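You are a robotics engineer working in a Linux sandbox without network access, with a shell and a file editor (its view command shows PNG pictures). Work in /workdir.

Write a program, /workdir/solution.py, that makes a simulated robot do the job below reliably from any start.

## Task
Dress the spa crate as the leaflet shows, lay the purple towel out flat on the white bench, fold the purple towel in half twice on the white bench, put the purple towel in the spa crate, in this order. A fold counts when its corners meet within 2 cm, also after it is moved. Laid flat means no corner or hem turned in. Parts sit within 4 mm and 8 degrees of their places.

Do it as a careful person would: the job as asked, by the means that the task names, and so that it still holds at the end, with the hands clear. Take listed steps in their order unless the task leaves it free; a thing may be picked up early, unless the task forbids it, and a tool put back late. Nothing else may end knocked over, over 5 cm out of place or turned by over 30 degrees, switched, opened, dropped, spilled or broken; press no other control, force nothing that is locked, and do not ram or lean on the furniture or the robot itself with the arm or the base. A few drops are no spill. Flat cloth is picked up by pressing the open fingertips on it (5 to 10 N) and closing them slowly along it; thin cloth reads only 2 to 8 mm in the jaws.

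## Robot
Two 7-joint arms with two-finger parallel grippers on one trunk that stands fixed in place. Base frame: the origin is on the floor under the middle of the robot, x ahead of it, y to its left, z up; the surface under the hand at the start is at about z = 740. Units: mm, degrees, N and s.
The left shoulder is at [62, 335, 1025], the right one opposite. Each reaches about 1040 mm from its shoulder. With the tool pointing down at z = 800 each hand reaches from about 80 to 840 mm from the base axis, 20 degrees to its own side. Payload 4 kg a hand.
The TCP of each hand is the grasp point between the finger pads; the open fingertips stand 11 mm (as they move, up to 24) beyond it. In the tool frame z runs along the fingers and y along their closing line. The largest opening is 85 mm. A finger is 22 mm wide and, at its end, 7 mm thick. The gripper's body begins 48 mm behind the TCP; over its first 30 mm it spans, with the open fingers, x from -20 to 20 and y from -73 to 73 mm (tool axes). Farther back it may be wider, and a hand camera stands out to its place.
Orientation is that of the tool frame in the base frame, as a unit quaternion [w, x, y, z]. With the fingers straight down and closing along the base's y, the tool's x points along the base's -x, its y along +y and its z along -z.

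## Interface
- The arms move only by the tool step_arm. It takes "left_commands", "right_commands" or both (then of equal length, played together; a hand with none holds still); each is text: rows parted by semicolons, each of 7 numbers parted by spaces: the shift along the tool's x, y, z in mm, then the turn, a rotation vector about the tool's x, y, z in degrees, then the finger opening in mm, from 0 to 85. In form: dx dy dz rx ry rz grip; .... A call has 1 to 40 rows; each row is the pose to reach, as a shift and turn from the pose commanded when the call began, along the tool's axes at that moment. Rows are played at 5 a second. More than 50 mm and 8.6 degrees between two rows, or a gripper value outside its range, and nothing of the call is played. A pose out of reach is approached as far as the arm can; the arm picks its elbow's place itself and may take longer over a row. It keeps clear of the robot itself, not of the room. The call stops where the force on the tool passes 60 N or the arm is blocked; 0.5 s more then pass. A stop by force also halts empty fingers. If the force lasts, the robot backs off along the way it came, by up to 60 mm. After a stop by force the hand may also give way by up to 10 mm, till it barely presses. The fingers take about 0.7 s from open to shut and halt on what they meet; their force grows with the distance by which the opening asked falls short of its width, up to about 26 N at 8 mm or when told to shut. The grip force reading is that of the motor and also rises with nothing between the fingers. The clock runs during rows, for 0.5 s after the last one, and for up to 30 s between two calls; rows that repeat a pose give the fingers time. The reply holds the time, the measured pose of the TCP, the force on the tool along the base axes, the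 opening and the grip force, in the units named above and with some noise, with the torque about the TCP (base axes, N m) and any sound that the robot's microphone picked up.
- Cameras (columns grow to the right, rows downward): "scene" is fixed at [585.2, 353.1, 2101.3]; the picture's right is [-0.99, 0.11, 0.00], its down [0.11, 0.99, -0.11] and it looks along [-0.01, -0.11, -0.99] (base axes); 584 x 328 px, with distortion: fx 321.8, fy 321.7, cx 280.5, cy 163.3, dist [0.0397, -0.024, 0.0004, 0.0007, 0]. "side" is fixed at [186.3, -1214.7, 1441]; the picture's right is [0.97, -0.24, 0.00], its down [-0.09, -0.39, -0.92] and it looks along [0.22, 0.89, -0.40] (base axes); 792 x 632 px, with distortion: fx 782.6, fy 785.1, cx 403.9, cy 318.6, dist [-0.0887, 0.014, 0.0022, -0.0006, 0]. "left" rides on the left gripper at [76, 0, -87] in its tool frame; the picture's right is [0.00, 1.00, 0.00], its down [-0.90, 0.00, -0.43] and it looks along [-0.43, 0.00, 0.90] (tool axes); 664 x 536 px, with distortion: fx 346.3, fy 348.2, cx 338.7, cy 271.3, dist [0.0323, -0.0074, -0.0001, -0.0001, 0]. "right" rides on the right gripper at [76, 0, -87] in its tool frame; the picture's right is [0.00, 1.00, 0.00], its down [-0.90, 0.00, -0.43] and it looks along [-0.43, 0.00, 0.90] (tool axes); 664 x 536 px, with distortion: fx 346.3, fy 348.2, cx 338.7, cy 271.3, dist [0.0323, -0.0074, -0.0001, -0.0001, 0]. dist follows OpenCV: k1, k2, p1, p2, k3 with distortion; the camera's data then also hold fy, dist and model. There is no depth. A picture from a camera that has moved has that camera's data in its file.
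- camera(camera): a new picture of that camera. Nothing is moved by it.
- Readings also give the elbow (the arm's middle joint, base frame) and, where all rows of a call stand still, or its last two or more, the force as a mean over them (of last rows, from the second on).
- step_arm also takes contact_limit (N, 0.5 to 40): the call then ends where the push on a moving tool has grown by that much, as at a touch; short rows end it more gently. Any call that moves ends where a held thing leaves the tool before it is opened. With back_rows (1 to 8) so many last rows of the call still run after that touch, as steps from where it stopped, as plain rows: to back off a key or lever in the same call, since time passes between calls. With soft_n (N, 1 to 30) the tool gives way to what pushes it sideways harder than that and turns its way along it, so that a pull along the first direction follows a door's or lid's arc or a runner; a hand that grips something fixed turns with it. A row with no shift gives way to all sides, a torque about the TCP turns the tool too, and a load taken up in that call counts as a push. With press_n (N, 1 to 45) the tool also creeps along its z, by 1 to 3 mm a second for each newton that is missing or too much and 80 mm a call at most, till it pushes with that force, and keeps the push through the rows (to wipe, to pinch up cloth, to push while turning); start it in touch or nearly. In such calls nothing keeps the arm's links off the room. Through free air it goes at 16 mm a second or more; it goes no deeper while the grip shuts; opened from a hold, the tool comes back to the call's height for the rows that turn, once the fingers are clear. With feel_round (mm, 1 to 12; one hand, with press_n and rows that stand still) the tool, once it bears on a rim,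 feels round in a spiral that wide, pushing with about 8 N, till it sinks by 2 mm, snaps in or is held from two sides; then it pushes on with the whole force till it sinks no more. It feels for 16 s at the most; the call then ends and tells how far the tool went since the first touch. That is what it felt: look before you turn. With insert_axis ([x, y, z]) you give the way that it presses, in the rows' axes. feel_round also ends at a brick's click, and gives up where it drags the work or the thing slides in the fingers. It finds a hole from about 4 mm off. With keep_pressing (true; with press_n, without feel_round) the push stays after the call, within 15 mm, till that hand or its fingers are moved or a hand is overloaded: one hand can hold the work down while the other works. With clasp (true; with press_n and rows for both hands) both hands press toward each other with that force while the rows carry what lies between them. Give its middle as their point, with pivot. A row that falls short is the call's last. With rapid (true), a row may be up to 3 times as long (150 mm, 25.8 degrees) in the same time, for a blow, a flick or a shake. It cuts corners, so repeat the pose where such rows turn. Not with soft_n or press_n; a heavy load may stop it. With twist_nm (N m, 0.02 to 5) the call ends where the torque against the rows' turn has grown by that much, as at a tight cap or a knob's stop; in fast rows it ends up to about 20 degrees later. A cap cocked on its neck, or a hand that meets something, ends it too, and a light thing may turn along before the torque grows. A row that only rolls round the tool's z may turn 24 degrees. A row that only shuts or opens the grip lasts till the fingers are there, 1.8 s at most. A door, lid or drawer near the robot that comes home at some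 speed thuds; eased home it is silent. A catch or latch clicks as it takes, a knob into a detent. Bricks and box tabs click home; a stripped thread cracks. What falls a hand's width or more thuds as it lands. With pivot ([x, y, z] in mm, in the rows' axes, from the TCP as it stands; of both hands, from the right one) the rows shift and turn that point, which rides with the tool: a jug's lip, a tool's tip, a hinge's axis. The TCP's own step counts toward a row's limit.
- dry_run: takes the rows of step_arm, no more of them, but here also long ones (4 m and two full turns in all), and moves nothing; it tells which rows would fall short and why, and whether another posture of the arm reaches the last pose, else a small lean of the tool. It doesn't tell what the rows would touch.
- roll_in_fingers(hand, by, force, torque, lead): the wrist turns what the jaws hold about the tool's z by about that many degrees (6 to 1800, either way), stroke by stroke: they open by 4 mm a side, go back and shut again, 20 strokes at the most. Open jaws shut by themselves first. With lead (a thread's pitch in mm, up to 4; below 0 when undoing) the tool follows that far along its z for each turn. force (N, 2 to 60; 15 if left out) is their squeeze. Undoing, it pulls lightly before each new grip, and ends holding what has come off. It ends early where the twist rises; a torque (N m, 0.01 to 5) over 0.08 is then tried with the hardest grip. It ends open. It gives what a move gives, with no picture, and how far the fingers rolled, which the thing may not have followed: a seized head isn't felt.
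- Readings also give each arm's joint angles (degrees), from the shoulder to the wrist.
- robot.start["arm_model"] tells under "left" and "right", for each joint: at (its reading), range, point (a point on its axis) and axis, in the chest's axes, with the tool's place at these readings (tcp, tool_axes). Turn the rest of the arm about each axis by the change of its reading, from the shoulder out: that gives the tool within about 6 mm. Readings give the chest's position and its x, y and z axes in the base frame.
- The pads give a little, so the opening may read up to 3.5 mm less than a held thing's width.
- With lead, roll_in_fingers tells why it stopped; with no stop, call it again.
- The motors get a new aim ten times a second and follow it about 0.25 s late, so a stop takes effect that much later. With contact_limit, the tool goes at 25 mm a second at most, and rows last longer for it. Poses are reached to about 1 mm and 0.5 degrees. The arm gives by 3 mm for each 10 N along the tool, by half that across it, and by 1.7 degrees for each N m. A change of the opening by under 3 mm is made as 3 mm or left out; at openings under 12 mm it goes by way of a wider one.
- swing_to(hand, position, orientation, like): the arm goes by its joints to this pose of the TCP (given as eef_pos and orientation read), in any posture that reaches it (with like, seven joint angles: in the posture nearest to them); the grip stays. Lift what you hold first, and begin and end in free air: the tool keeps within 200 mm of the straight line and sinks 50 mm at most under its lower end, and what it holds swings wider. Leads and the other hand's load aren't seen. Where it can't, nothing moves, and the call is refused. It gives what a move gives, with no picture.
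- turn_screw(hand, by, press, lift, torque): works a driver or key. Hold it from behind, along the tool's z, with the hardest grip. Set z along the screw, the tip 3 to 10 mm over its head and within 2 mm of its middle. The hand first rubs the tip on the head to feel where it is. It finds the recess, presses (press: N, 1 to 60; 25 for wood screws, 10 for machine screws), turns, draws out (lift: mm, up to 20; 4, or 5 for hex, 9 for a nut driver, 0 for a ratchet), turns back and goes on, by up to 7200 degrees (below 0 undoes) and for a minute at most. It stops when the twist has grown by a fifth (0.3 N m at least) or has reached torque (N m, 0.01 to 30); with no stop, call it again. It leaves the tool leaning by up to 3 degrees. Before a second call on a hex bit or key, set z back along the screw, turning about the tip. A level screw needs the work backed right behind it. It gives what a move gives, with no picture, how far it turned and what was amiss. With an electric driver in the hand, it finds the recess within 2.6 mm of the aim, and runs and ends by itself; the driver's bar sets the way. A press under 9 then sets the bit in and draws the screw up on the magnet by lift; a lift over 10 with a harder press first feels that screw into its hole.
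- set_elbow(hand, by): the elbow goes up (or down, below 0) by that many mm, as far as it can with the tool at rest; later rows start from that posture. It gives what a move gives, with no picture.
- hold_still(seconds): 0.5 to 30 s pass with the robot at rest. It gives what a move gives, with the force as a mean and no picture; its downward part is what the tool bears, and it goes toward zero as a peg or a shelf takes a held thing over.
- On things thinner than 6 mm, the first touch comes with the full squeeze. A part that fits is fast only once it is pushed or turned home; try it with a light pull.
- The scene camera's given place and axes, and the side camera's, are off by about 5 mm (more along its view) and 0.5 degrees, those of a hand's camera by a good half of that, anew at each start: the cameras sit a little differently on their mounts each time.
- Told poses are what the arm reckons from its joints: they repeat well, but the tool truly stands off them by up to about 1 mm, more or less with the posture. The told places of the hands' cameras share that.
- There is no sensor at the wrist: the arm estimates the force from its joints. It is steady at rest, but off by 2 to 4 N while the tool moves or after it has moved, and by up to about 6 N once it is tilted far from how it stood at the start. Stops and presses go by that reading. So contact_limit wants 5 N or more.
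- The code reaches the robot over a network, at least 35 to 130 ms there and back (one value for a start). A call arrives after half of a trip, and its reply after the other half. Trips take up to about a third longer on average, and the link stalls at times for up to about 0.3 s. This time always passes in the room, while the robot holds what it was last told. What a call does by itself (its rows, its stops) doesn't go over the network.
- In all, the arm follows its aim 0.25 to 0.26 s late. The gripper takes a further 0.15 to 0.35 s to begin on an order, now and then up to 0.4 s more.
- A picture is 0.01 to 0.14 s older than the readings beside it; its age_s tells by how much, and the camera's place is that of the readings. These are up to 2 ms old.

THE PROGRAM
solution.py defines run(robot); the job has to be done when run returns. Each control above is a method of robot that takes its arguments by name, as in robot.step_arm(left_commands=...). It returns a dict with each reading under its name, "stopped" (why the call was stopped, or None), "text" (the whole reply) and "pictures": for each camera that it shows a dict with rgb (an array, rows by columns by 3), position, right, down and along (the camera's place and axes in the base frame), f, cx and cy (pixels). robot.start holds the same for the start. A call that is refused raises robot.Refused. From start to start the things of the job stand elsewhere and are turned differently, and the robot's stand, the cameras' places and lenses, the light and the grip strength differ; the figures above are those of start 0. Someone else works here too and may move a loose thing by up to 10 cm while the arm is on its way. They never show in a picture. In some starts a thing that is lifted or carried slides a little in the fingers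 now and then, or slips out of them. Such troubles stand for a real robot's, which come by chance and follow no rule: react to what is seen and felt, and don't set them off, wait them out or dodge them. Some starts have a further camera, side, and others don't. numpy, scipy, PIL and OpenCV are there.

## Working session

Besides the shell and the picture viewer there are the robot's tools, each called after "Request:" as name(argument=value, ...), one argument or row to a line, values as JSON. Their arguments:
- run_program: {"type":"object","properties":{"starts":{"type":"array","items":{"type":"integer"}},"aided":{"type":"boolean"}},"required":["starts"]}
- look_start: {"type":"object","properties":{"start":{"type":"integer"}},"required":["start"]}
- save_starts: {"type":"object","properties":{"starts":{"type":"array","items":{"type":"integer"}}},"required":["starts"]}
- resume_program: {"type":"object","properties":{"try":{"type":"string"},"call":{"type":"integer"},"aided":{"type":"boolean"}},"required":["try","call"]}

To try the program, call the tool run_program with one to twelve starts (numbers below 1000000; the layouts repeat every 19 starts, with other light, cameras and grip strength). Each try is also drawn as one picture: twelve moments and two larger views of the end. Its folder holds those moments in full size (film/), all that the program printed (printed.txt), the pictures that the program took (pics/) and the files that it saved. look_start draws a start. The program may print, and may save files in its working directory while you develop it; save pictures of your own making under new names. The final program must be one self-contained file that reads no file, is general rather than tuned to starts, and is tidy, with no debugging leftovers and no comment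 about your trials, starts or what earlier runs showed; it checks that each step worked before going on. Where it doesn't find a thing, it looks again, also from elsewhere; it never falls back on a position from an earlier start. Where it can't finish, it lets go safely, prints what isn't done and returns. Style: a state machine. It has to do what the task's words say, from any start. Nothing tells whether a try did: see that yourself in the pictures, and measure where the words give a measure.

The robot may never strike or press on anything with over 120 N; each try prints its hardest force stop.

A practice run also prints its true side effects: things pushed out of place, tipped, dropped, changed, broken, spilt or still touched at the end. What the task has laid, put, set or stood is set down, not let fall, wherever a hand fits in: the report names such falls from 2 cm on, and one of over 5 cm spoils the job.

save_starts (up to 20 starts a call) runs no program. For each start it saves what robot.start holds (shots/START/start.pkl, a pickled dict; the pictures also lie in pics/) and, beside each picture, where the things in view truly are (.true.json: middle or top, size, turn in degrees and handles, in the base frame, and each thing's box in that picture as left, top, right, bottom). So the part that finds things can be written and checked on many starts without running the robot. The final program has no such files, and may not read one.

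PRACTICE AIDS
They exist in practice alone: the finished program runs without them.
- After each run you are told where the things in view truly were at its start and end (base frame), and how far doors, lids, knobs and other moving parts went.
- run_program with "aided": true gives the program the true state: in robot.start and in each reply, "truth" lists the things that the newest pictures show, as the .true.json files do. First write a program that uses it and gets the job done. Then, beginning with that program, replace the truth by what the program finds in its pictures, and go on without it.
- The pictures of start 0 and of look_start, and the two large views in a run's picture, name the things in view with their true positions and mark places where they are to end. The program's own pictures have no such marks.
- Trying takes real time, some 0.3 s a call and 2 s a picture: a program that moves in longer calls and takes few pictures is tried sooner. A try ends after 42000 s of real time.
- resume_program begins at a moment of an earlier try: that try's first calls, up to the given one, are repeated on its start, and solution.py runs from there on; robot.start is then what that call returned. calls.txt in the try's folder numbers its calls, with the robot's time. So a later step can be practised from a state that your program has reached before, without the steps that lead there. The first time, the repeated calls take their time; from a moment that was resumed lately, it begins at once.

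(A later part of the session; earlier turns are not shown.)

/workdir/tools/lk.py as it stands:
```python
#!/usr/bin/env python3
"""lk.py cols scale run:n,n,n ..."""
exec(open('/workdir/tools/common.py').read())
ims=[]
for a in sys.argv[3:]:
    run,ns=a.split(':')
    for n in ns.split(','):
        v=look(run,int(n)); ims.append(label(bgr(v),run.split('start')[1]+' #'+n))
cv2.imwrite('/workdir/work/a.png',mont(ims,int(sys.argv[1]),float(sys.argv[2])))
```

```bash
cd /workdir; for s in 214 215 216 217 218 219 220 222 224 225 226 228; do echo == $s; grep -E "layers|PACK|NOOK|ACCEPT|^fetch|^start_over|^fold_len" runs/032_start$s/log.txt | cut -c1-150 | sed 's/  */ /g'; done
```

```text
== 214
fold_lengthwise #99 t=236 real=1421 
 layers #119 f1 try0 TRUE +5,-11 max 12 z [ 3 21] undererr -10,+4 toperr +1,+3 proud -1,+7 true +0,+11
 layers #130 f1 try1 TRUE +7,-15 max 16 z [ 3 15] undererr -3,-11 toperr -2,+1 proud -0,+13 true +0,+15
 layers #133 f1 try0 TRUE +7,-0 max 7 z [ 3 14] undererr -6,+2 toperr -1,+0 proud -0,+2 true +0,+0
 layers #145 f1 try1 TRUE +3,+7 max 8 z [ 3 14] undererr -2,+2 toperr +1,-0 proud -3,-0 true +0,+0
 layers #161 f2 try0 TRUE +7,+4 +5,+6 -3,+4 max 10 z [ 3 8 14 21] undererr -5,-7 toperr -2,+3 proud +10,-1 true +10,+2
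 see #165 a0.276 box [151. 218.] PACK 10 +4,+7 +6,+5 +4,-3 z [ 3. 8. 14. 21.]
 layers #182 f2 try0 TRUE +7,+6 +7,+9 +3,+2 max 11 z [ 8 12 21 27] undererr -0,+15 toperr +0,+1 proud +4,+3 true +4,+7
 NOOK seen max 11 -35,-22,8 -28,-15,12 -25,-15,21 -32,-19,27 crate [538.0, 99.0] -170.0
 see #190 a0.248 box [141. 209.] PACK 9 +6,+6 +7,+5 +7,-0 z [ 8. 11. 21. 28.]
 layers #194 f2 try0 TRUE +6,+6 +5,+7 -0,+7 max 9 z [ 8 11 21 28] undererr -13,-10 toperr -1,-2 proud +6,+2 true +6,+0
 NOOK seen max 9 -10,-8,8 -4,-2,11 -3,-3,21 -3,-8,28 crate [538.0, 99.0] -170.0
ACCEPTED
 see #198 a0.254 box [144. 211.] PACK 9 +6,+6 +7,+5 +7,-0 z [ 8. 11. 21. 28.]
fetch #198 t=424 real=2496 
== 215
fold_lengthwise #96 t=256 real=1763 
 layers #112 f1 try0 TRUE +19,-13 max 23 z [ 3 12] undererr -3,+1 toperr -1,+1 proud -2,+11 true +0,+13
 layers #125 f1 try1 TRUE +10,-9 max 14 z [ 3 11] undererr +3,-3 toperr -0,+1 proud -2,+7 true +0,+9
 layers #127 f1 try0 TRUE +5,+7 max 9 z [ 5 16] undererr -8,-2 toperr -1,+1 proud -2,+0 true +0,+0
 layers #138 f1 try1 TRUE +1,+2 max 2 z [ 5 11] undererr +0,-8 toperr -3,-1 proud -0,+1 true +0,-0
 layers #154 f2 try0 TRUE +2,+2 +5,-3 -4,-11 max 15 z [ 4 9 18 22] undererr -2,-10 toperr -1,+0 proud +10,+10 true +9,+13
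 see #158 a0.266 box [146. 221.] PACK 15 +2,+2 -2,+5 -11,-4 z [ 4. 9. 18. 22.]
 layers #175 f2 try0 TRUE -15,+10 -9,+22 -19,+16 max 25 z [16 8 24 34] undererr +7,+17 toperr -0,+0 proud +19,+4 true +19,+5
 NOOK seen max 25 -43,-20,16 -33,-35,8 -21,-28,24 -27,-39,34 crate [567.0, 71.0] 86.0
 see #183 a0.243 box [154. 195.] PACK 14 +8,-6 +14,+0 +14,-4 z [20. 8. 23. 47.]
 layers #187 f2 try0 TRUE -7,+7 -1,+14 -5,+13 max 14 z [20 8 23 47] undererr -10,-4 toperr +1,+3 proud +5,+3 true +5,+1
 NOOK seen max 14 -19,-3,20 -12,-10,8 -5,-4,23 -6,-8,47 crate [567.0, 71.0] 86.0
ACCEPTED
 see #191 a0.246 box [152. 197.] PACK 14 +8,-6 +14,+0 +14,-4 z [20. 8. 23. 47.]
fetch #191 t=436 real=2775 
== 216
fold_lengthwise #85 t=216 real=1311 
 layers #105 f1 try0 TRUE -17,-9 max 20 z [ 3 15] undererr +4,+5 toperr +2,-1 proud +17,+8 true +17,+9
 layers #117 f1 try1 TRUE -6,-18 max 19 z [ 3 25] undererr -2,-1 toperr -2,-1 proud +10,+16 true +6,+18
 layers #129 f1 try2 TRUE +15,-5 max 16 z [ 3 17] undererr +9,-3 toperr -0,-0 proud +1,+2 true +0,+5
 layers #141 f1 try3 TRUE +2,-15 max 15 z [ 3 16] undererr -3,-3 toperr +3,-0 proud -2,+14 true +0,+15
 layers #143 f1 try0 TRUE +3,-3 max 4 z [ 4 16] undererr -10,+0 toperr +1,+1 proud -0,+3 true +0,+3
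 layers #155 f1 try1 TRUE -4,+1 max 4 z [ 4 17] undererr +0,-6 toperr -0,-0 proud +4,+2 true +4,+0
 layers #172 f2 try0 TRUE +2,-3 -8,+13 -11,+14 max 22 z [ 3 9 8 18] undererr -5,+0 toperr -1,+3 proud +12,-3 true +13,+0
 see #176 a0.272 box [153. 215.] PACK 22 -3,+2 +13,-7 +15,-10 z [ 3. 9. 8. 18.]
 layers #194 f2 try0 TRUE +12,-1 +12,+8 +8,+10 max 14 z [ 8 8 17 23] undererr +18,+17 toperr +0,-1 proud +4,-1 true +4,+0
 NOOK seen max 14 -31,-45,8 -32,-33,8 -23,-33,17 -21,-37,23 crate [532.0, 115.0] 174.0
 see #202 a0.252 box [155. 197.] PACK 12 -5,+9 +6,+10 +7,+9 z [ 8. 8. 13. 23.]
 layers #206 f2 try0 TRUE +10,-4 +10,+7 +8,+8 max 12 z [ 8 8 13 23] undererr -12,+1 toperr -3,+0 proud +4,+1 true +2,+0
 NOOK seen max 12 -15,-13,8 -19,-4,8 -8,-4,13 -7,-6,23 crate [532.0, 115.0] 174.0
ACCEPTED
 see #210 a0.258 box [154. 204.] PACK 12 -5,+9 +6,+11 +7,+9 z [ 8. 8. 13. 23.]
fetch #210 t=450 real=2791 
== 217
fold_lengthwise #99 t=249 real=1680 
 layers #116 f1 try0 TRUE +9,-17 max 19 z [ 3 12] undererr -15,+2 toperr +0,+1 proud -2,+14 true +0,+17
 layers #127 f1 try1 TRUE +2,-11 max 11 z [ 3 14] undererr -6,-11 toperr -2,-1 proud -0,+11 true +0,+11
 layers #130 f1 try0 TRUE -6,+8 max 10 z [ 4 12] undererr -6,+8 toperr -1,+1 proud +5,-0 true +6,+0
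 layers #146 f2 try0 TRUE +7,-6 +9,+5 +0,+1 max 11 z [ 3 7 14 23] undererr -3,-4 toperr -0,+3 proud +10,-1 true +9,+4
 see #150 a0.274 box [149. 219.] PACK 11 -6,+7 +5,+9 +1,+0 z [ 3. 7. 14. 23.]
 layers #167 f2 try0 TRUE +7,-0 +10,+8 +1,-6 max 17 z [ 8 13 17 37] undererr +4,+14 toperr -2,-0 proud +9,+14 true +9,+14
 NOOK seen max 17 -29,-28,8 -29,-20,13 -20,-17,17 -34,-27,37 crate [499.0, 97.0] -168.0
 see #175 a0.248 box [141. 218.] PACK 9 -1,+7 +3,+9 +1,+1 z [ 8. 13. 18. 33.]
 layers #179 f2 try0 TRUE +7,-0 +9,+3 +1,+1 max 9 z [ 8 13 18 33] undererr -12,-9 toperr -1,-0 proud +8,+1 true +8,+2
 NOOK seen max 9 -6,-12,8 -6,-5,13 -3,-4,18 -5,-11,33 crate [499.0, 97.0] -168.0
ACCEPTED
 see #183 a0.252 box [141. 223.] PACK 9 -1,+7 +3,+9 +1,+1 z [ 8. 13. 18. 33.]
fetch #183 t=408 real=2552 
== 218
fold_lengthwise #75 t=209 real=1298 
 layers #92 f1 try0 TRUE -1,-12 max 12 z [ 3 12] undererr +2,+3 toperr +0,-0 proud +0,+10 true +1,+12
 layers #94 f1 try0 TRUE +11,+9 max 14 z [ 3 13] undererr -3,+1 toperr -1,+0 proud -0,+1 true +0,+0
 layers #107 f1 try1 TRUE -3,+6 max 7 z [ 4 14] undererr -5,+1 toperr -1,+2 proud +3,+2 true +3,+0
 layers #123 f2 try0 TRUE +7,+1 +5,+4 -1,+2 max 8 z [ 3 9 16 21] undererr +4,-3 toperr +0,-0 proud +7,+1 true +8,+2
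 see #127 a0.267 box [146. 219.] PACK 8 +1,+7 +4,+5 +2,-1 z [ 3. 9. 16. 21.]
 layers #144 f2 try0 TRUE -4,+9 -1,+10 -11,+8 max 14 z [ 8 14 20 25] undererr +13,-1 toperr +2,-2 proud +9,+2 true +11,+2
 NOOK seen max 14 -23,-28,8 -14,-32,14 -13,-29,20 -15,-39,25 crate [583.0, 104.0] -162.0
 see #152 a0.231 box [144. 191.] PACK 11 +10,-1 +11,-0 +10,-1 z [ 8. 13. 19. 30.]
 layers #156 f2 try0 TRUE -1,+10 -1,+11 -1,+10 max 11 z [ 8 13 19 30] undererr -13,-4 toperr -1,+0 proud +1,+1 true +1,+1
 NOOK seen max 11 -21,-2,8 -11,-4,13 -9,-3,19 -11,-4,30 crate [583.0, 104.0] -162.0
ACCEPTED
 see #160 a0.235 box [146. 192.] PACK 11 +10,-1 +11,-0 +10,-1 z [ 8. 13. 19. 30.]
fetch #160 t=382 real=2331 
== 219
fold_lengthwise #93 t=231 real=1249 
 layers #110 f1 try0 TRUE -0,-6 max 6 z [ 3 12] undererr +4,+2 toperr -1,-0 proud -1,+4 true +0,+6
 layers #112 f1 try0 TRUE +20,-6 max 21 z [3 5] undererr -4,-3 toperr +1,+2 proud -1,+2 true +0,+6
 layers #120 f1 try1 TRUE +23,+2 max 23 z [3 4] undererr +4,+0 toperr +0,+0 proud -1,+2 true +0,+0
 layers #131 f1 try2 TRUE +17,+10 max 19 z [13 6] undererr +21,-2 toperr +3,-2 proud -1,-1 true +0,+0
 layers #147 f2 try0 TRUE +11,+17 +12,+17 -6,+16 max 21 z [14 10 32 35] undererr +3,-2 toperr -1,+1 proud +19,+3 true +18,+1
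 see #151 a0.266 box [144. 222.] PACK 21 +18,+10 +18,+11 +16,-7 z [14. 10. 32. 35.]
 layers #168 f2 try0 TRUE -5,+29 -10,+27 -27,+29 max 39 z [ 8 9 16 26] undererr +6,-0 toperr +0,-1 proud +21,-1 true +27,+0
 NOOK seen max 39 -44,-20,8 -16,-25,9 -17,-30,16 -15,-47,26 crate [634.0, 65.0] 102.0
 see #176 a0.239 box [149. 194.] PACK 39 +29,+2 +30,+2 +37,-12 z [ 8. 9. 23. 56.]
 layers #180 f2 try0 TRUE -0,+29 -0,+30 -15,+36 max 39 z [ 8 9 23 56] undererr -13,-4 toperr -3,-0 proud +18,+1 true +15,-0
 NOOK seen max 39 -39,-2,8 -11,-2,9 -10,-2,23 -4,-17,56 crate [634.0, 65.0] 102.0
fetch #180 t=394 real=2264 
== 220
fold_lengthwise #127 t=295 real=1900 
 layers #147 f1 try0 TRUE +0,-12 max 12 z [ 3 18] undererr +4,+1 toperr -2,+1 proud +1,+9 true +0,+12
 layers #149 f1 try0 TRUE -4,+10 max 10 z [ 6 12] undererr -1,+0 toperr +2,+1 proud +2,-0 true +4,+0
 layers #160 f1 try1 TRUE +1,+4 max 4 z [ 9 15] undererr -2,+0 toperr +3,+1 proud -2,-0 true +0,+0
 layers #176 f2 try0 TRUE +4,+1 +7,+5 -4,+6 max 11 z [ 4 10 16 21] undererr -6,-1 toperr +0,+4 proud +11,+0 true +11,+0
 see #180 a0.271 box [149. 217.] PACK 11 +2,+4 +6,+6 +5,-5 z [ 4. 10. 16. 21.]
 layers #198 f2 try0 TRUE +9,+1 +8,+9 +1,-4 max 15 z [ 8 13 18 31] undererr +9,+8 toperr +7,+12 proud +2,+1 true +8,+13
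 NOOK seen max 15 -25,-34,8 -24,-25,13 -16,-26,18 -29,-33,31 crate [596.0, 105.0] -180.0
 see #206 a0.256 box [147. 216.] PACK 13 +0,+9 +8,+10 +0,+0 z [ 8. 10. 15. 29.]
 layers #210 f2 try0 TRUE +9,+1 +9,+9 -0,-0 max 13 z [ 8 10 15 29] undererr -13,-2 toperr +1,+2 proud +7,+8 true +9,+9
 NOOK seen max 13 -14,-11,8 -13,-2,10 -5,-2,15 -14,-11,29 crate [596.0, 105.0] -180.0
ACCEPTED
 see #214 a0.256 box [146. 216.] PACK 13 +0,+9 +8,+10 +0,+0 z [ 8. 10. 15. 29.]
fetch #214 t=455 real=2864 
== 222
fold_lengthwise #103 t=294 real=1865 
 layers #120 f1 try0 TRUE -16,-5 max 17 z [ 3 10] undererr +3,+3 toperr -1,+1 proud +18,+2 true +16,+5
 layers #131 f1 try1 TRUE -2,-17 max 17 z [ 3 17] undererr -2,+1 toperr -1,+2 proud +8,+13 true +2,+17
 layers #133 f1 try0 TRUE +5,-10 max 11 z [ 3 10] undererr -12,+4 toperr +0,-1 proud -1,+9 true +0,+10
 layers #144 f1 try1 TRUE -5,+1 max 5 z [ 3 10] undererr -6,-3 toperr +1,-2 proud +2,+3 true +5,+0
 layers #160 f2 try0 TRUE +3,-4 +2,-0 -2,+7 max 11 z [ 3 8 14 24] undererr -4,-3 toperr -1,+2 proud +6,-2 true +5,+0
 see #164 a0.268 box [148. 218.] PACK 11 -4,+3 -0,+2 +7,-2 z [ 3. 8. 14. 24.]
 layers #182 f2 try0 TRUE +147,-20 +151,-12 +148,+3 max 152 z [11 8 9 13] undererr +31,-1 toperr +7,-7 proud +1,+5 true +3,-0
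 NOOK seen max 152 -15,-194,11 -33,-48,8 -25,-43,9 -11,-46,13 crate [438.0, 106.0] 150.0
 see #190 a0.236 box [182. 187.] PACK 161 +153,-25 +157,-20 +161,-9 z [10. 8. 10. 14.]
fetch #190 t=463 real=2893 
== 224
fold_lengthwise #81 t=208 real=1086 
 layers #101 f1 try0 TRUE -10,-9 max 13 z [5 9] undererr +2,+4 toperr +4,-1 proud +7,+9 true +10,+9
 layers #104 f1 try0 TRUE +13,+4 max 14 z [ 3 14] undererr -1,-1 toperr -0,+0 proud -0,+1 true +0,+0
 layers #117 f1 try1 TRUE +9,+4 max 10 z [ 3 11] undererr +12,-8 toperr -0,-1 proud -1,-1 true +0,+0
 layers #128 f1 try2 TRUE +15,-8 max 17 z [ 3 14] undererr +9,-9 toperr +0,-2 proud -1,+7 true +0,+8
 layers #144 f2 try0 TRUE -1,+12 -9,+19 -17,+11 max 21 z [ 3 8 14 23] undererr -13,-2 toperr -1,-2 proud +14,+10 true +17,+8
 see #148 a0.272 box [153. 211.] PACK 21 +12,-0 +19,-8 +12,-16 z [ 3. 8. 14. 23.]
 layers #168 f2 try0 TRUE +23,+21 +17,+32 +16,+28 max 36 z [ 8 8 8 17] undererr +14,+17 toperr +2,+0 proud +5,+2 true +7,+4
 NOOK seen max 36 -53,-53,8 -32,-30,8 -22,-36,8 -26,-37,17 crate [540.0, 124.0] 170.0
 see #176 a0.251 box [158. 196.] PACK 35 +10,+26 +23,+26 +24,+21 z [ 8. 8. 10. 17.]
 layers #180 f2 try0 TRUE +25,+14 +23,+26 +18,+26 max 35 z [ 8 8 10 17] undererr -12,+7 toperr +1,-1 proud +4,+2 true +7,+0
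 NOOK seen max 35 -35,-28,8 -21,-3,8 -9,-5,10 -9,-10,17 crate [540.0, 124.0] 170.0
ACCEPTED
 see #184 a0.257 box [156. 203.] PACK 35 +10,+27 +23,+27 +23,+22 z [ 8. 8. 10. 17.]
fetch #184 t=413 real=2332 
== 225
fold_lengthwise #78 t=198 real=1144 
 layers #96 f1 try0 TRUE -33,-11 max 35 z [ 4 11] undererr -21,+7 toperr -1,-2 proud +34,+12 true +33,+11
 layers #107 f1 try1 TRUE +3,-13 max 14 z [ 4 19] undererr -2,-1 toperr -2,-2 proud +2,+15 true +0,+13
 layers #110 f1 try0 TRUE -10,+6 max 12 z [ 4 16] undererr -6,+2 toperr -1,+2 proud +9,+1 true +10,+0
 layers #121 f1 try1 TRUE +0,+0 max 0 z [ 3 11] undererr -6,+0 toperr -0,+3 proud -1,+2 true -0,+0
 layers #137 f2 try0 TRUE +0,+0 +2,-5 +2,-11 max 11 z [ 3 9 15 21] undererr +1,-2 toperr -1,+5 proud +3,+5 true -0,+11
 see #141 a0.257 box [144. 212.] PACK 11 +0,+0 -5,+3 -10,+4 z [ 3. 9. 15. 21.]
 layers #160 f2 try0 TRUE +3,+12 +6,+9 +16,+17 max 23 z [ 8 10 16 10] undererr +34,+8 toperr +4,-0 proud -0,+1 true +0,+0
 NOOK seen max 23 -35,-53,8 -24,-50,10 -27,-47,16 -19,-36,10 crate [513.0, 129.0] 161.0
 see #168 a0.243 box [161. 190.] PACK 22 +8,+8 +6,+11 +11,+19 z [ 8. 8. 13. 9.]
 layers #172 f2 try0 TRUE +7,+9 +10,+7 +18,+13 max 22 z [ 8 8 13 9] undererr -1,-1 toperr -7,+2 proud +6,+1 true +0,+0
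 NOOK seen max 22 -25,-22,8 -16,-15,8 -18,-13,13 -12,-4,9 crate [513.0, 129.0] 161.0
ACCEPTED
 see #176 a0.247 box [156. 196.] PACK 22 +8,+8 +6,+11 +10,+20 z [ 8. 8. 13. 9.]
fetch #176 t=384 real=2347 
== 226
fold_lengthwise #109 t=290 real=1887 
 layers #128 f1 try0 TRUE -1,-7 max 7 z [ 3 22] undererr +7,+1 toperr -1,+0 proud +2,+5 true +1,+7
 layers #130 f1 try0 TRUE +9,+0 max 9 z [ 3 16] undererr -2,-2 toperr +1,+1 proud -0,+3 true +0,+0
 layers #142 f1 try1 TRUE +3,+2 max 4 z [ 3 18] undererr -2,-10 toperr -1,-1 proud -0,+2 true +0,+0
 layers #153 f1 try2 TRUE -0,+4 max 4 z [ 3 17] undererr -1,-5 toperr +1,-0 proud -1,-1 true +0,+0
 layers #169 f2 try0 TRUE +4,+0 +7,+2 -3,-2 max 11 z [ 3 9 15 21] undererr -1,-2 toperr -1,+1 proud +9,+3 true +10,+4
 see #173 a0.271 box [147. 218.] PACK 11 +0,+4 +2,+7 -2,-3 z [ 3. 9. 15. 21.]
 layers #190 f2 try0 TRUE -19,+3 -2,+5 -4,+0 max 19 z [16 27 40 51] undererr +7,+23 toperr -2,-3 proud +3,+3 true +4,+5
 NOOK seen max 19 -42,-23,16 -38,-42,27 -37,-25,40 -42,-27,51 crate [592.0, 72.0] 89.0
 see #198 a0.235 box [137. 215.] PACK 21 +1,-19 +6,+1 +7,-9 z [13. 23. 40. 52.]
 layers #203 f2 try0 TRUE -19,+0 +1,+6 -9,+6 max 21 z [13 23 40 52] undererr -4,-12 toperr +11,+2 proud +1,-2 true +10,+0
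 NOOK seen max 21 -3,-12,13 -3,-31,23 3,-11,40 3,-21,52 crate [592.0, 72.0] 89.0
ACCEPTED
 see #207 a0.231 box [136. 215.] PACK 21 +1,-19 +6,+1 +7,-9 z [13. 23. 40. 52.]
fetch #207 t=481 real=3039 
== 228
fold_lengthwise #157 t=415 real=2473 
 layers #176 f1 try0 TRUE +1,-12 max 12 z [ 3 11] undererr -8,-4 toperr +1,-1 proud -2,+12 true +0,+12
 layers #186 f1 try1 TRUE -19,-14 max 23 z [3 9] undererr -8,-2 toperr -3,+1 proud +21,+10 true +19,+14
 layers #197 f1 try2 TRUE +3,-18 max 18 z [3 8] undererr -1,-2 toperr +1,+9 proud -1,+7 true +0,+18
 layers #199 f1 try0 TRUE +8,-1 max 9 z [4 7] undererr -8,+13 toperr +3,+1 proud -2,+1 true +0,+1
 layers #208 f1 try1 TRUE -3,-4 max 5 z [ 4 14] undererr -8,+1 toperr -10,-2 proud +15,+9 true +3,+4
 layers #219 f1 try2 TRUE -2,-1 max 2 z [ 6 12] undererr -7,-12 toperr +3,-3 proud -1,+6 true +2,+1
 layers #235 f2 try0 TRUE -3,+7 +3,+6 -14,+1 max 17 z [ 4 8 16 22] undererr -2,-9 toperr +1,+2 proud +17,+4 true +17,+6
 see #239 a0.267 box [150. 216.] PACK 17 +7,-4 +6,+2 +0,-14 z [ 4. 8. 16. 22.]
 layers #257 f2 try0 TRUE -1,+22 +8,+24 -15,+28 max 32 z [ 9 8 20 32] undererr +18,+12 toperr +1,+2 proud +22,-2 true +23,+0
 NOOK seen max 32 -51,-32,9 -29,-33,8 -27,-24,20 -23,-47,32 crate [465.0, 143.0] 110.0
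 see #265 a0.225 box [141. 192.] PACK 23 +23,-5 +12,+3 +23,-3 z [ 8. 12. 16. 46.]
 layers #269 f2 try0 TRUE -9,+21 +1,+12 -7,+22 max 23 z [ 8 12 16 46] undererr -11,-4 toperr +1,-1 proud +7,+1 true +8,+0
 NOOK seen max 23 -35,-3,8 -13,-12,12 -23,-2,16 -13,-10,46 crate [465.0, 143.0] 110.0
ACCEPTED
 see #274 a0.232 box [151. 195.] PACK 23 +22,-6 +12,+2 +23,-4 z [ 8. 12. 16. 46.]
```

```bash
cd /workdir; for s in 214 215 216 217 218 219 220 222 224 225 226 228; do echo -n "$s "; awk '/^stow/{f=1} /^fetch/{f=0} f' runs/032_start$s/log.txt | grep -E "pinch|release|#[0-9]+ step" | cut -c1-150 | sed 's/array//g; s/  */ /g' | tr '\n' ' '; echo; done; python tools/lk.py 4 0.5 032_start226:190 032_start224:168 032_start225:160 032_start228:257 032_start226:203 032_start224:180 032_start225:172 032_start228:269 032_start214:194 032_start217:179 032_start218:156 032_start215:187
```

```text
214  pinch #172 ['l [554. 552.] c1@69 lean 0/28 m-3'] [13.6]  release #176 [('l', ([489., 34., 760.]), 11.9, ([2., 1., 5.]))] 
215  pinch #165 ['l [512. 564.] c1@62 lean 0/22 m-4'] [12.8]  release #169 [('l', ([519., 132., 763.]), 11.2, ([-2., 2., 9.]))] 
216  pinch #183 ['l [529. 560.] c2@68 lean 0/22 m-8'] [13.7]  release #187 [('l', ([469., 67., 764.]), 10.1, ([2., 2., 5.]))] 
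217  pinch #157 ['l [565. 566.] c2@67 lean 0/22 m-5'] [13.3]  release #161 [('l', ([454., 32., 761.]), 11.2, ([-0., 1., 5.]))] 
218  pinch #134 ['l [526. 558.] c3@71 lean 0/28 m-3'] [13.6]  release #138 [('l', ([545., 37., 762.]), 12.1, ([-1., 0., 6.]))] 
219  pinch #158 ['l [522. 543.] c2@51 lean 0/28 m-3'] [9.5]  release #162 [('l', ([569., 110., 761.]), 9.2, ([ 2., -3., 5.]))] 
220  pinch #187 ['l [624. 576.] c3@65 lean 0/22 m-7'] [12.0]  release #191 [('l', ([540., 52., 763.]), 10.4, ([1., 3., 7.]))] 
222  pinch #171 ['l [700. 538.] c2@70 lean 25/22 m-13'] [9.9]  release #175 [('l', ([361., 91., 762.]), 9.7, ([-0., 1., 6.]))] 
224  pinch #155 ['l [584. 571.] c1@62 lean 0/22 m-8'] [14.0]  release #159 [('l', ([476., 82., 762.]), 11.2, ([1., 1., 6.]))] 
225  pinch #148 ['l [699. 547.] c1@71 lean 15/22 m-11'] [13.2]  release #152 [('l', ([444., 97., 763.]), 10.8, ([0., 2., 8.]))] 
226  pinch #180 ['l [534. 558.] c1@66 lean 0/28 m-2'] [14.4]  release #184 [('l', ([540., 127., 764.]), 11.6, ([ 2., -2., 9.]))] 
228  pinch #247 ['l [711. 575.] c2@59 lean 20/22 m-8'] [11.5]  release #251 [('l', ([397., 176., 760.]), 9.9, ([2., 3., 6.]))] 
```

View /workdir/work/a.png

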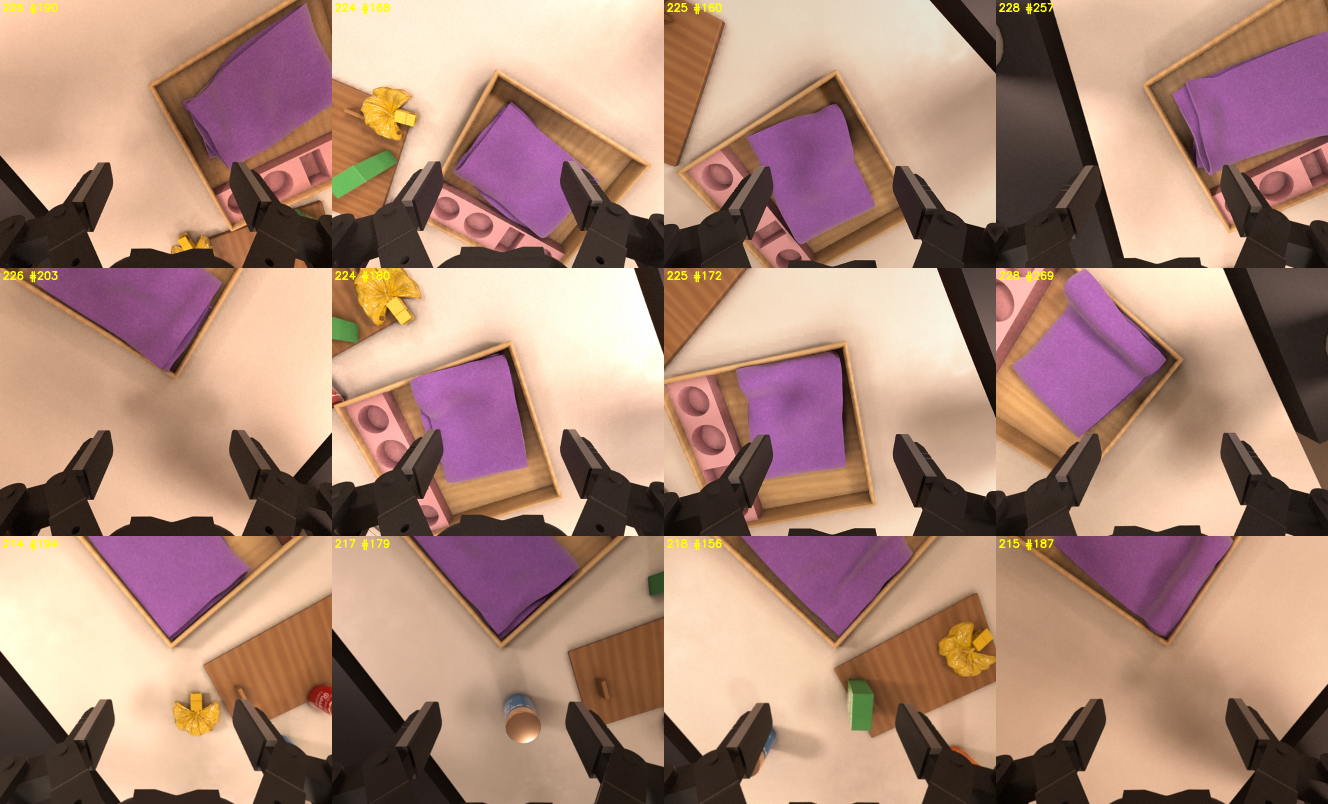

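```bash
cd /workdir; for s in 215 222 225 214 217; do echo == $s; awk '/^fetch/{f=1} f' runs/032_start$s/log.txt | sed 's/array//g; s/  */ /g' | cut -c1-165; done
```

```text
== 215
fetch #191 t=436 real=2775 
 pinch #196 ['l [531. 130.] c3@97 lean 0/0 m-11'] [13.2]
 release #200 [('l', ([332., 440., 759.]), 13.2, ([3., 2., 7.]))]
 see #206 a0.239 box [157. 224.] doubt inf [] T 329,505,3 288,518,4 439,410,3 345,507,3 open 0.24 top 45
hang #206 t=466 real=3145 
 pinch #211 ['l [435. 480.] c2@72 lean 0/0 m-2'] [0.0]
 pinch #216 ['l [435. 480.] c2@70 lean 0/0 m-2'] [4.0]
catch #218 t=493 real=3401 
 lowest #223 [ 450. 365. 1053.] err None
 lowest #227 [ 452. 364. 1053.] err None
 lowest #231 [ 450. 365. 1053.] err None
 lowest #235 [ 452. 365. 1053.] err None
 LOST at ['line 2018, in catch'] [3.6, 85.2]
 release #239 [('l', ([330., 439., 759.]), 3.6, ([-0., -1., 1.]))]
 see #245 a0.298 box [192. 270.] doubt inf [] T 549,586,3 446,386,7 450,428,27 435,483,3 open 0.30 top 60
END t=533 real=3685 T 549,586,3 446,386,7 450,428,27 435,483,3 open 0.30 top 60 gaps 12:42 23:57
== 222
fetch #190 t=463 real=2893 
 pinch #195 ['l [397. 111.] c2@104 lean -10/0 m-13'] [14.0]
 release #199 [('l', ([333., 439., 762.]), 13.6, ([ 7., -1., 15.]))]
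 see #206 a0.236 box [176. 204.] doubt inf [] T 252,406,3 235,399,3 275,517,11 264,420,3 open 0.24 top 43
hang #206 t=497 real=3254 
 pinch #211 ['l [403. 449.] c3@143 lean -10/0 m-3'] [4.4]
catch #213 t=515 real=3423 
 lowest #217 [ 530. 345. 1146.] err None
 lowest #221 [ 530. 345. 1146.] err None
 lowest #225 [ 530. 345. 1146.] err None
 lowest #229 [ 530. 345. 1146.] err None
 LOST at ['line 2018, in catch'] [4.4, 84.9]
 release #233 [('l', ([334., 441., 762.]), 4.4, ([ 6., 0., 14.]))]
 see #239 a0.300 box [182. 256.] doubt inf [] T 417,456,4 418,477,3 523,508,4 507,397,3 open 0.31 top 55
END t=556 real=3751 T 417,456,4 418,477,3 523,508,4 507,397,3 open 0.31 top 55 gaps 01:21
== 225
fetch #176 t=384 real=2347 
 pinch #181 ['l [475. 117.] c2@107 lean 0/0 m-10'] [12.0]
 release #185 [('l', ([333., 439., 761.]), 12.0, ([3., 1., 8.]))]
 see #191 a0.245 box [176. 225.] doubt inf [] T 343,494,3 313,484,3 460,400,3 405,460,3 open 0.26 top 59
hang #191 t=413 real=2641 
 pinch #196 ['l [476. 432.] c2@39 lean 0/0 m-2'] [0.0]
 pinch #201 ['l [476. 432.] c2@36 lean 0/0 m-2'] [0.0]
 pinch #206 ['l [476. 432.] c2@40 lean 0/0 m-2'] [4.0]
catch #208 t=446 real=2882 
 lowest #213 [563. 400. 935.] err [-37. 104. -73.]
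 lowest #219 [592. 294. 937.] err [-17. 45. -30.]
 lowest #229 [588. 293. 936.] err [-30. 67. -50.]
 lowest #239 [585. 292. 936.] err [-26. 72. -51.]
 LOST at ['line 2018, in catch'] [3.6, 85.2]
 release #249 [('l', ([329., 440., 759.]), 3.6, ([ 2., -0., 1.]))]
 see #255 a0.260 box [186. 256.] doubt inf [] T 584,383,3 524,445,3 383,418,13 392,442,3 open 0.27 top 58
END t=577 real=3791 T 584,383,3 524,445,3 383,418,13 392,442,3 open 0.27 top 58 gaps 01:86 23:26
== 214
fetch #198 t=424 real=2496 
 pinch #203 ['l [484. 95.] c2@139 lean 0/0 m-10'] [12.8]
 release #207 [('l', ([333., 441., 760.]), 12.8, ([ 4., -2., 11.]))]
 see #213 a0.217 box [165. 201.] doubt inf [] T 345,371,3 332,337,3 358,425,3 351,399,2 open 0.22 top 58
hang #213 t=454 real=2837 
 pinch #218 ['l [434. 383.] c3@86 lean -10/0 m-4'] [0.0]
 pinch #223 ['l [434. 383.] c3@87 lean -10/0 m-4'] [0.0]
 pinch #228 ['l [434. 383.] c3@86 lean -10/0 m-4'] [2.9]
 #230 step_arm row 7 (left hand): the held thing left the ['left the tool'] [] ('l', [491.5, 391.7, 955.7], [1.4, 0.1, 2.9], 0.0)
 LOST at ['line 1986, in hold_up', 'line 1865, in check_hold'] [0.0, 48.1]
 release #230 [('l', ([494., 389., 932.]), 0.0, ([1., 0., 3.]))]
 see #236 a0.258 box [155. 225.] doubt inf [] T 490,356,3 488,323,2 380,417,2 378,389,3 open 0.26 top 37
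hang #236 t=489 real=3109 
 pinch #241 ['l [514. 361.] c0@29 lean 0/0 m-2'] [0.0]
 pinch #246 ['l [514. 361.] c0@25 lean 0/0 m-2'] [0.3]
 pinch #251 ['l [514. 361.] c0@25 lean 0/0 m-2'] [4.3]
catch #254 t=524 real=3386 
 lowest #259 [489. 373. 946.] err [ 25. -13. -1.]
lay_out #262 t=564 real=3748 
 lay at [333. 507.] -7
 swivel 3.0 12.0 [282.9, 506.0, 1335.1]
 release #265 [('l', ([360., 712., 748.]), 4.1, ([ 4., -1., 7.])), ('r', ([308., 302., 746.]), 2.9, ([-0., -1., 3.]))]
 see #273 a0.687 box [270. 422.] doubt 0.4 ['c2@2', 'c1@1'] T 463,677,3 448,767,3 558,366,5 300,306,14 open 0.68 top 26
END t=594 real=3958 T 463,677,3 448,767,3 558,366,5 300,306,14 open 0.68 top 26 gaps 
== 217
fetch #183 t=408 real=2552 
 pinch #188 ['l [436. 102.] c2@145 lean -15/0 m-13'] [11.5]
 release #192 [('l', ([331., 440., 760.]), 11.5, ([3., 2., 7.]))]
 see #198 a0.225 box [180. 182.] doubt inf [] T 395,360,3 387,362,4 416,485,3 395,375,2 open 0.23 top 48
hang #198 t=438 real=2849 
 pinch #203 ['l [467. 454.] c2@62 lean 0/0 m-2'] [0.0]
 pinch #208 ['l [467. 454.] c2@54 lean 0/0 m-2'] [0.0]
 pinch #213 ['l [467. 454.] c2@53 lean 0/0 m-2'] [2.5]
 #215 step_arm row 19 (left hand): the held thing left th ['left the tool'] [] ('l', [545.3, 424.6, 1162.8], [0.2, 0.9, -0.9], 0.0)
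 LOST at ['line 1986, in hold_up', 'line 1865, in check_hold'] [0.0, 48.4]
 release #215 [('l', ([ 553., 426., 1140.]), 0.0, ([ 0., 1., -1.]))]
 see #221 a0.282 box [195. 240.] doubt inf [] T 653,348,3 584,344,3 647,557,3 706,406,22 open 0.29 top 77
hang #221 t=479 real=3145 
 pinch #226 ['l [629. 518.] c2@46 lean 0/0 m-1'] [0.0]
 pinch #231 ['l [629. 518.] c2@43 lean 0/0 m-1'] [0.0]
 mismatch #233 0.12
 pinch #236 ['l [629. 518.] c2@43 lean 0/0 m-1'] [0.0]
 pinch #241 ['l [629. 518.] c2@42 lean 0/0 m-1'] [4.0]
catch #243 t=520 real=3391 
 lowest #248 [557. 368. 906.] err [-15. -11. -6.]
lay_out #251 t=550 real=3636 
 lay at [319. 514.] 0
 swivel -9.0 0.0 [316.8, 441.1, 1339.1]
 release #254 [('l', ([319., 746., 749.]), 3.7, ([1., 0., 3.])), ('r', ([320., 286., 746.]), 2.8, ([1., 1., 0.]))]
 see #262 a0.620 box [243. 497.] doubt 0.8 ['c0@2', 'c3@2'] T 304,278,4 458,404,3 306,772,3 527,616,8 open 0.62 top 20
END t=579 real=3846 T 304,278,4 458,404,3 306,772,3 527,616,8 open 0.62 top 20 gaps 
```

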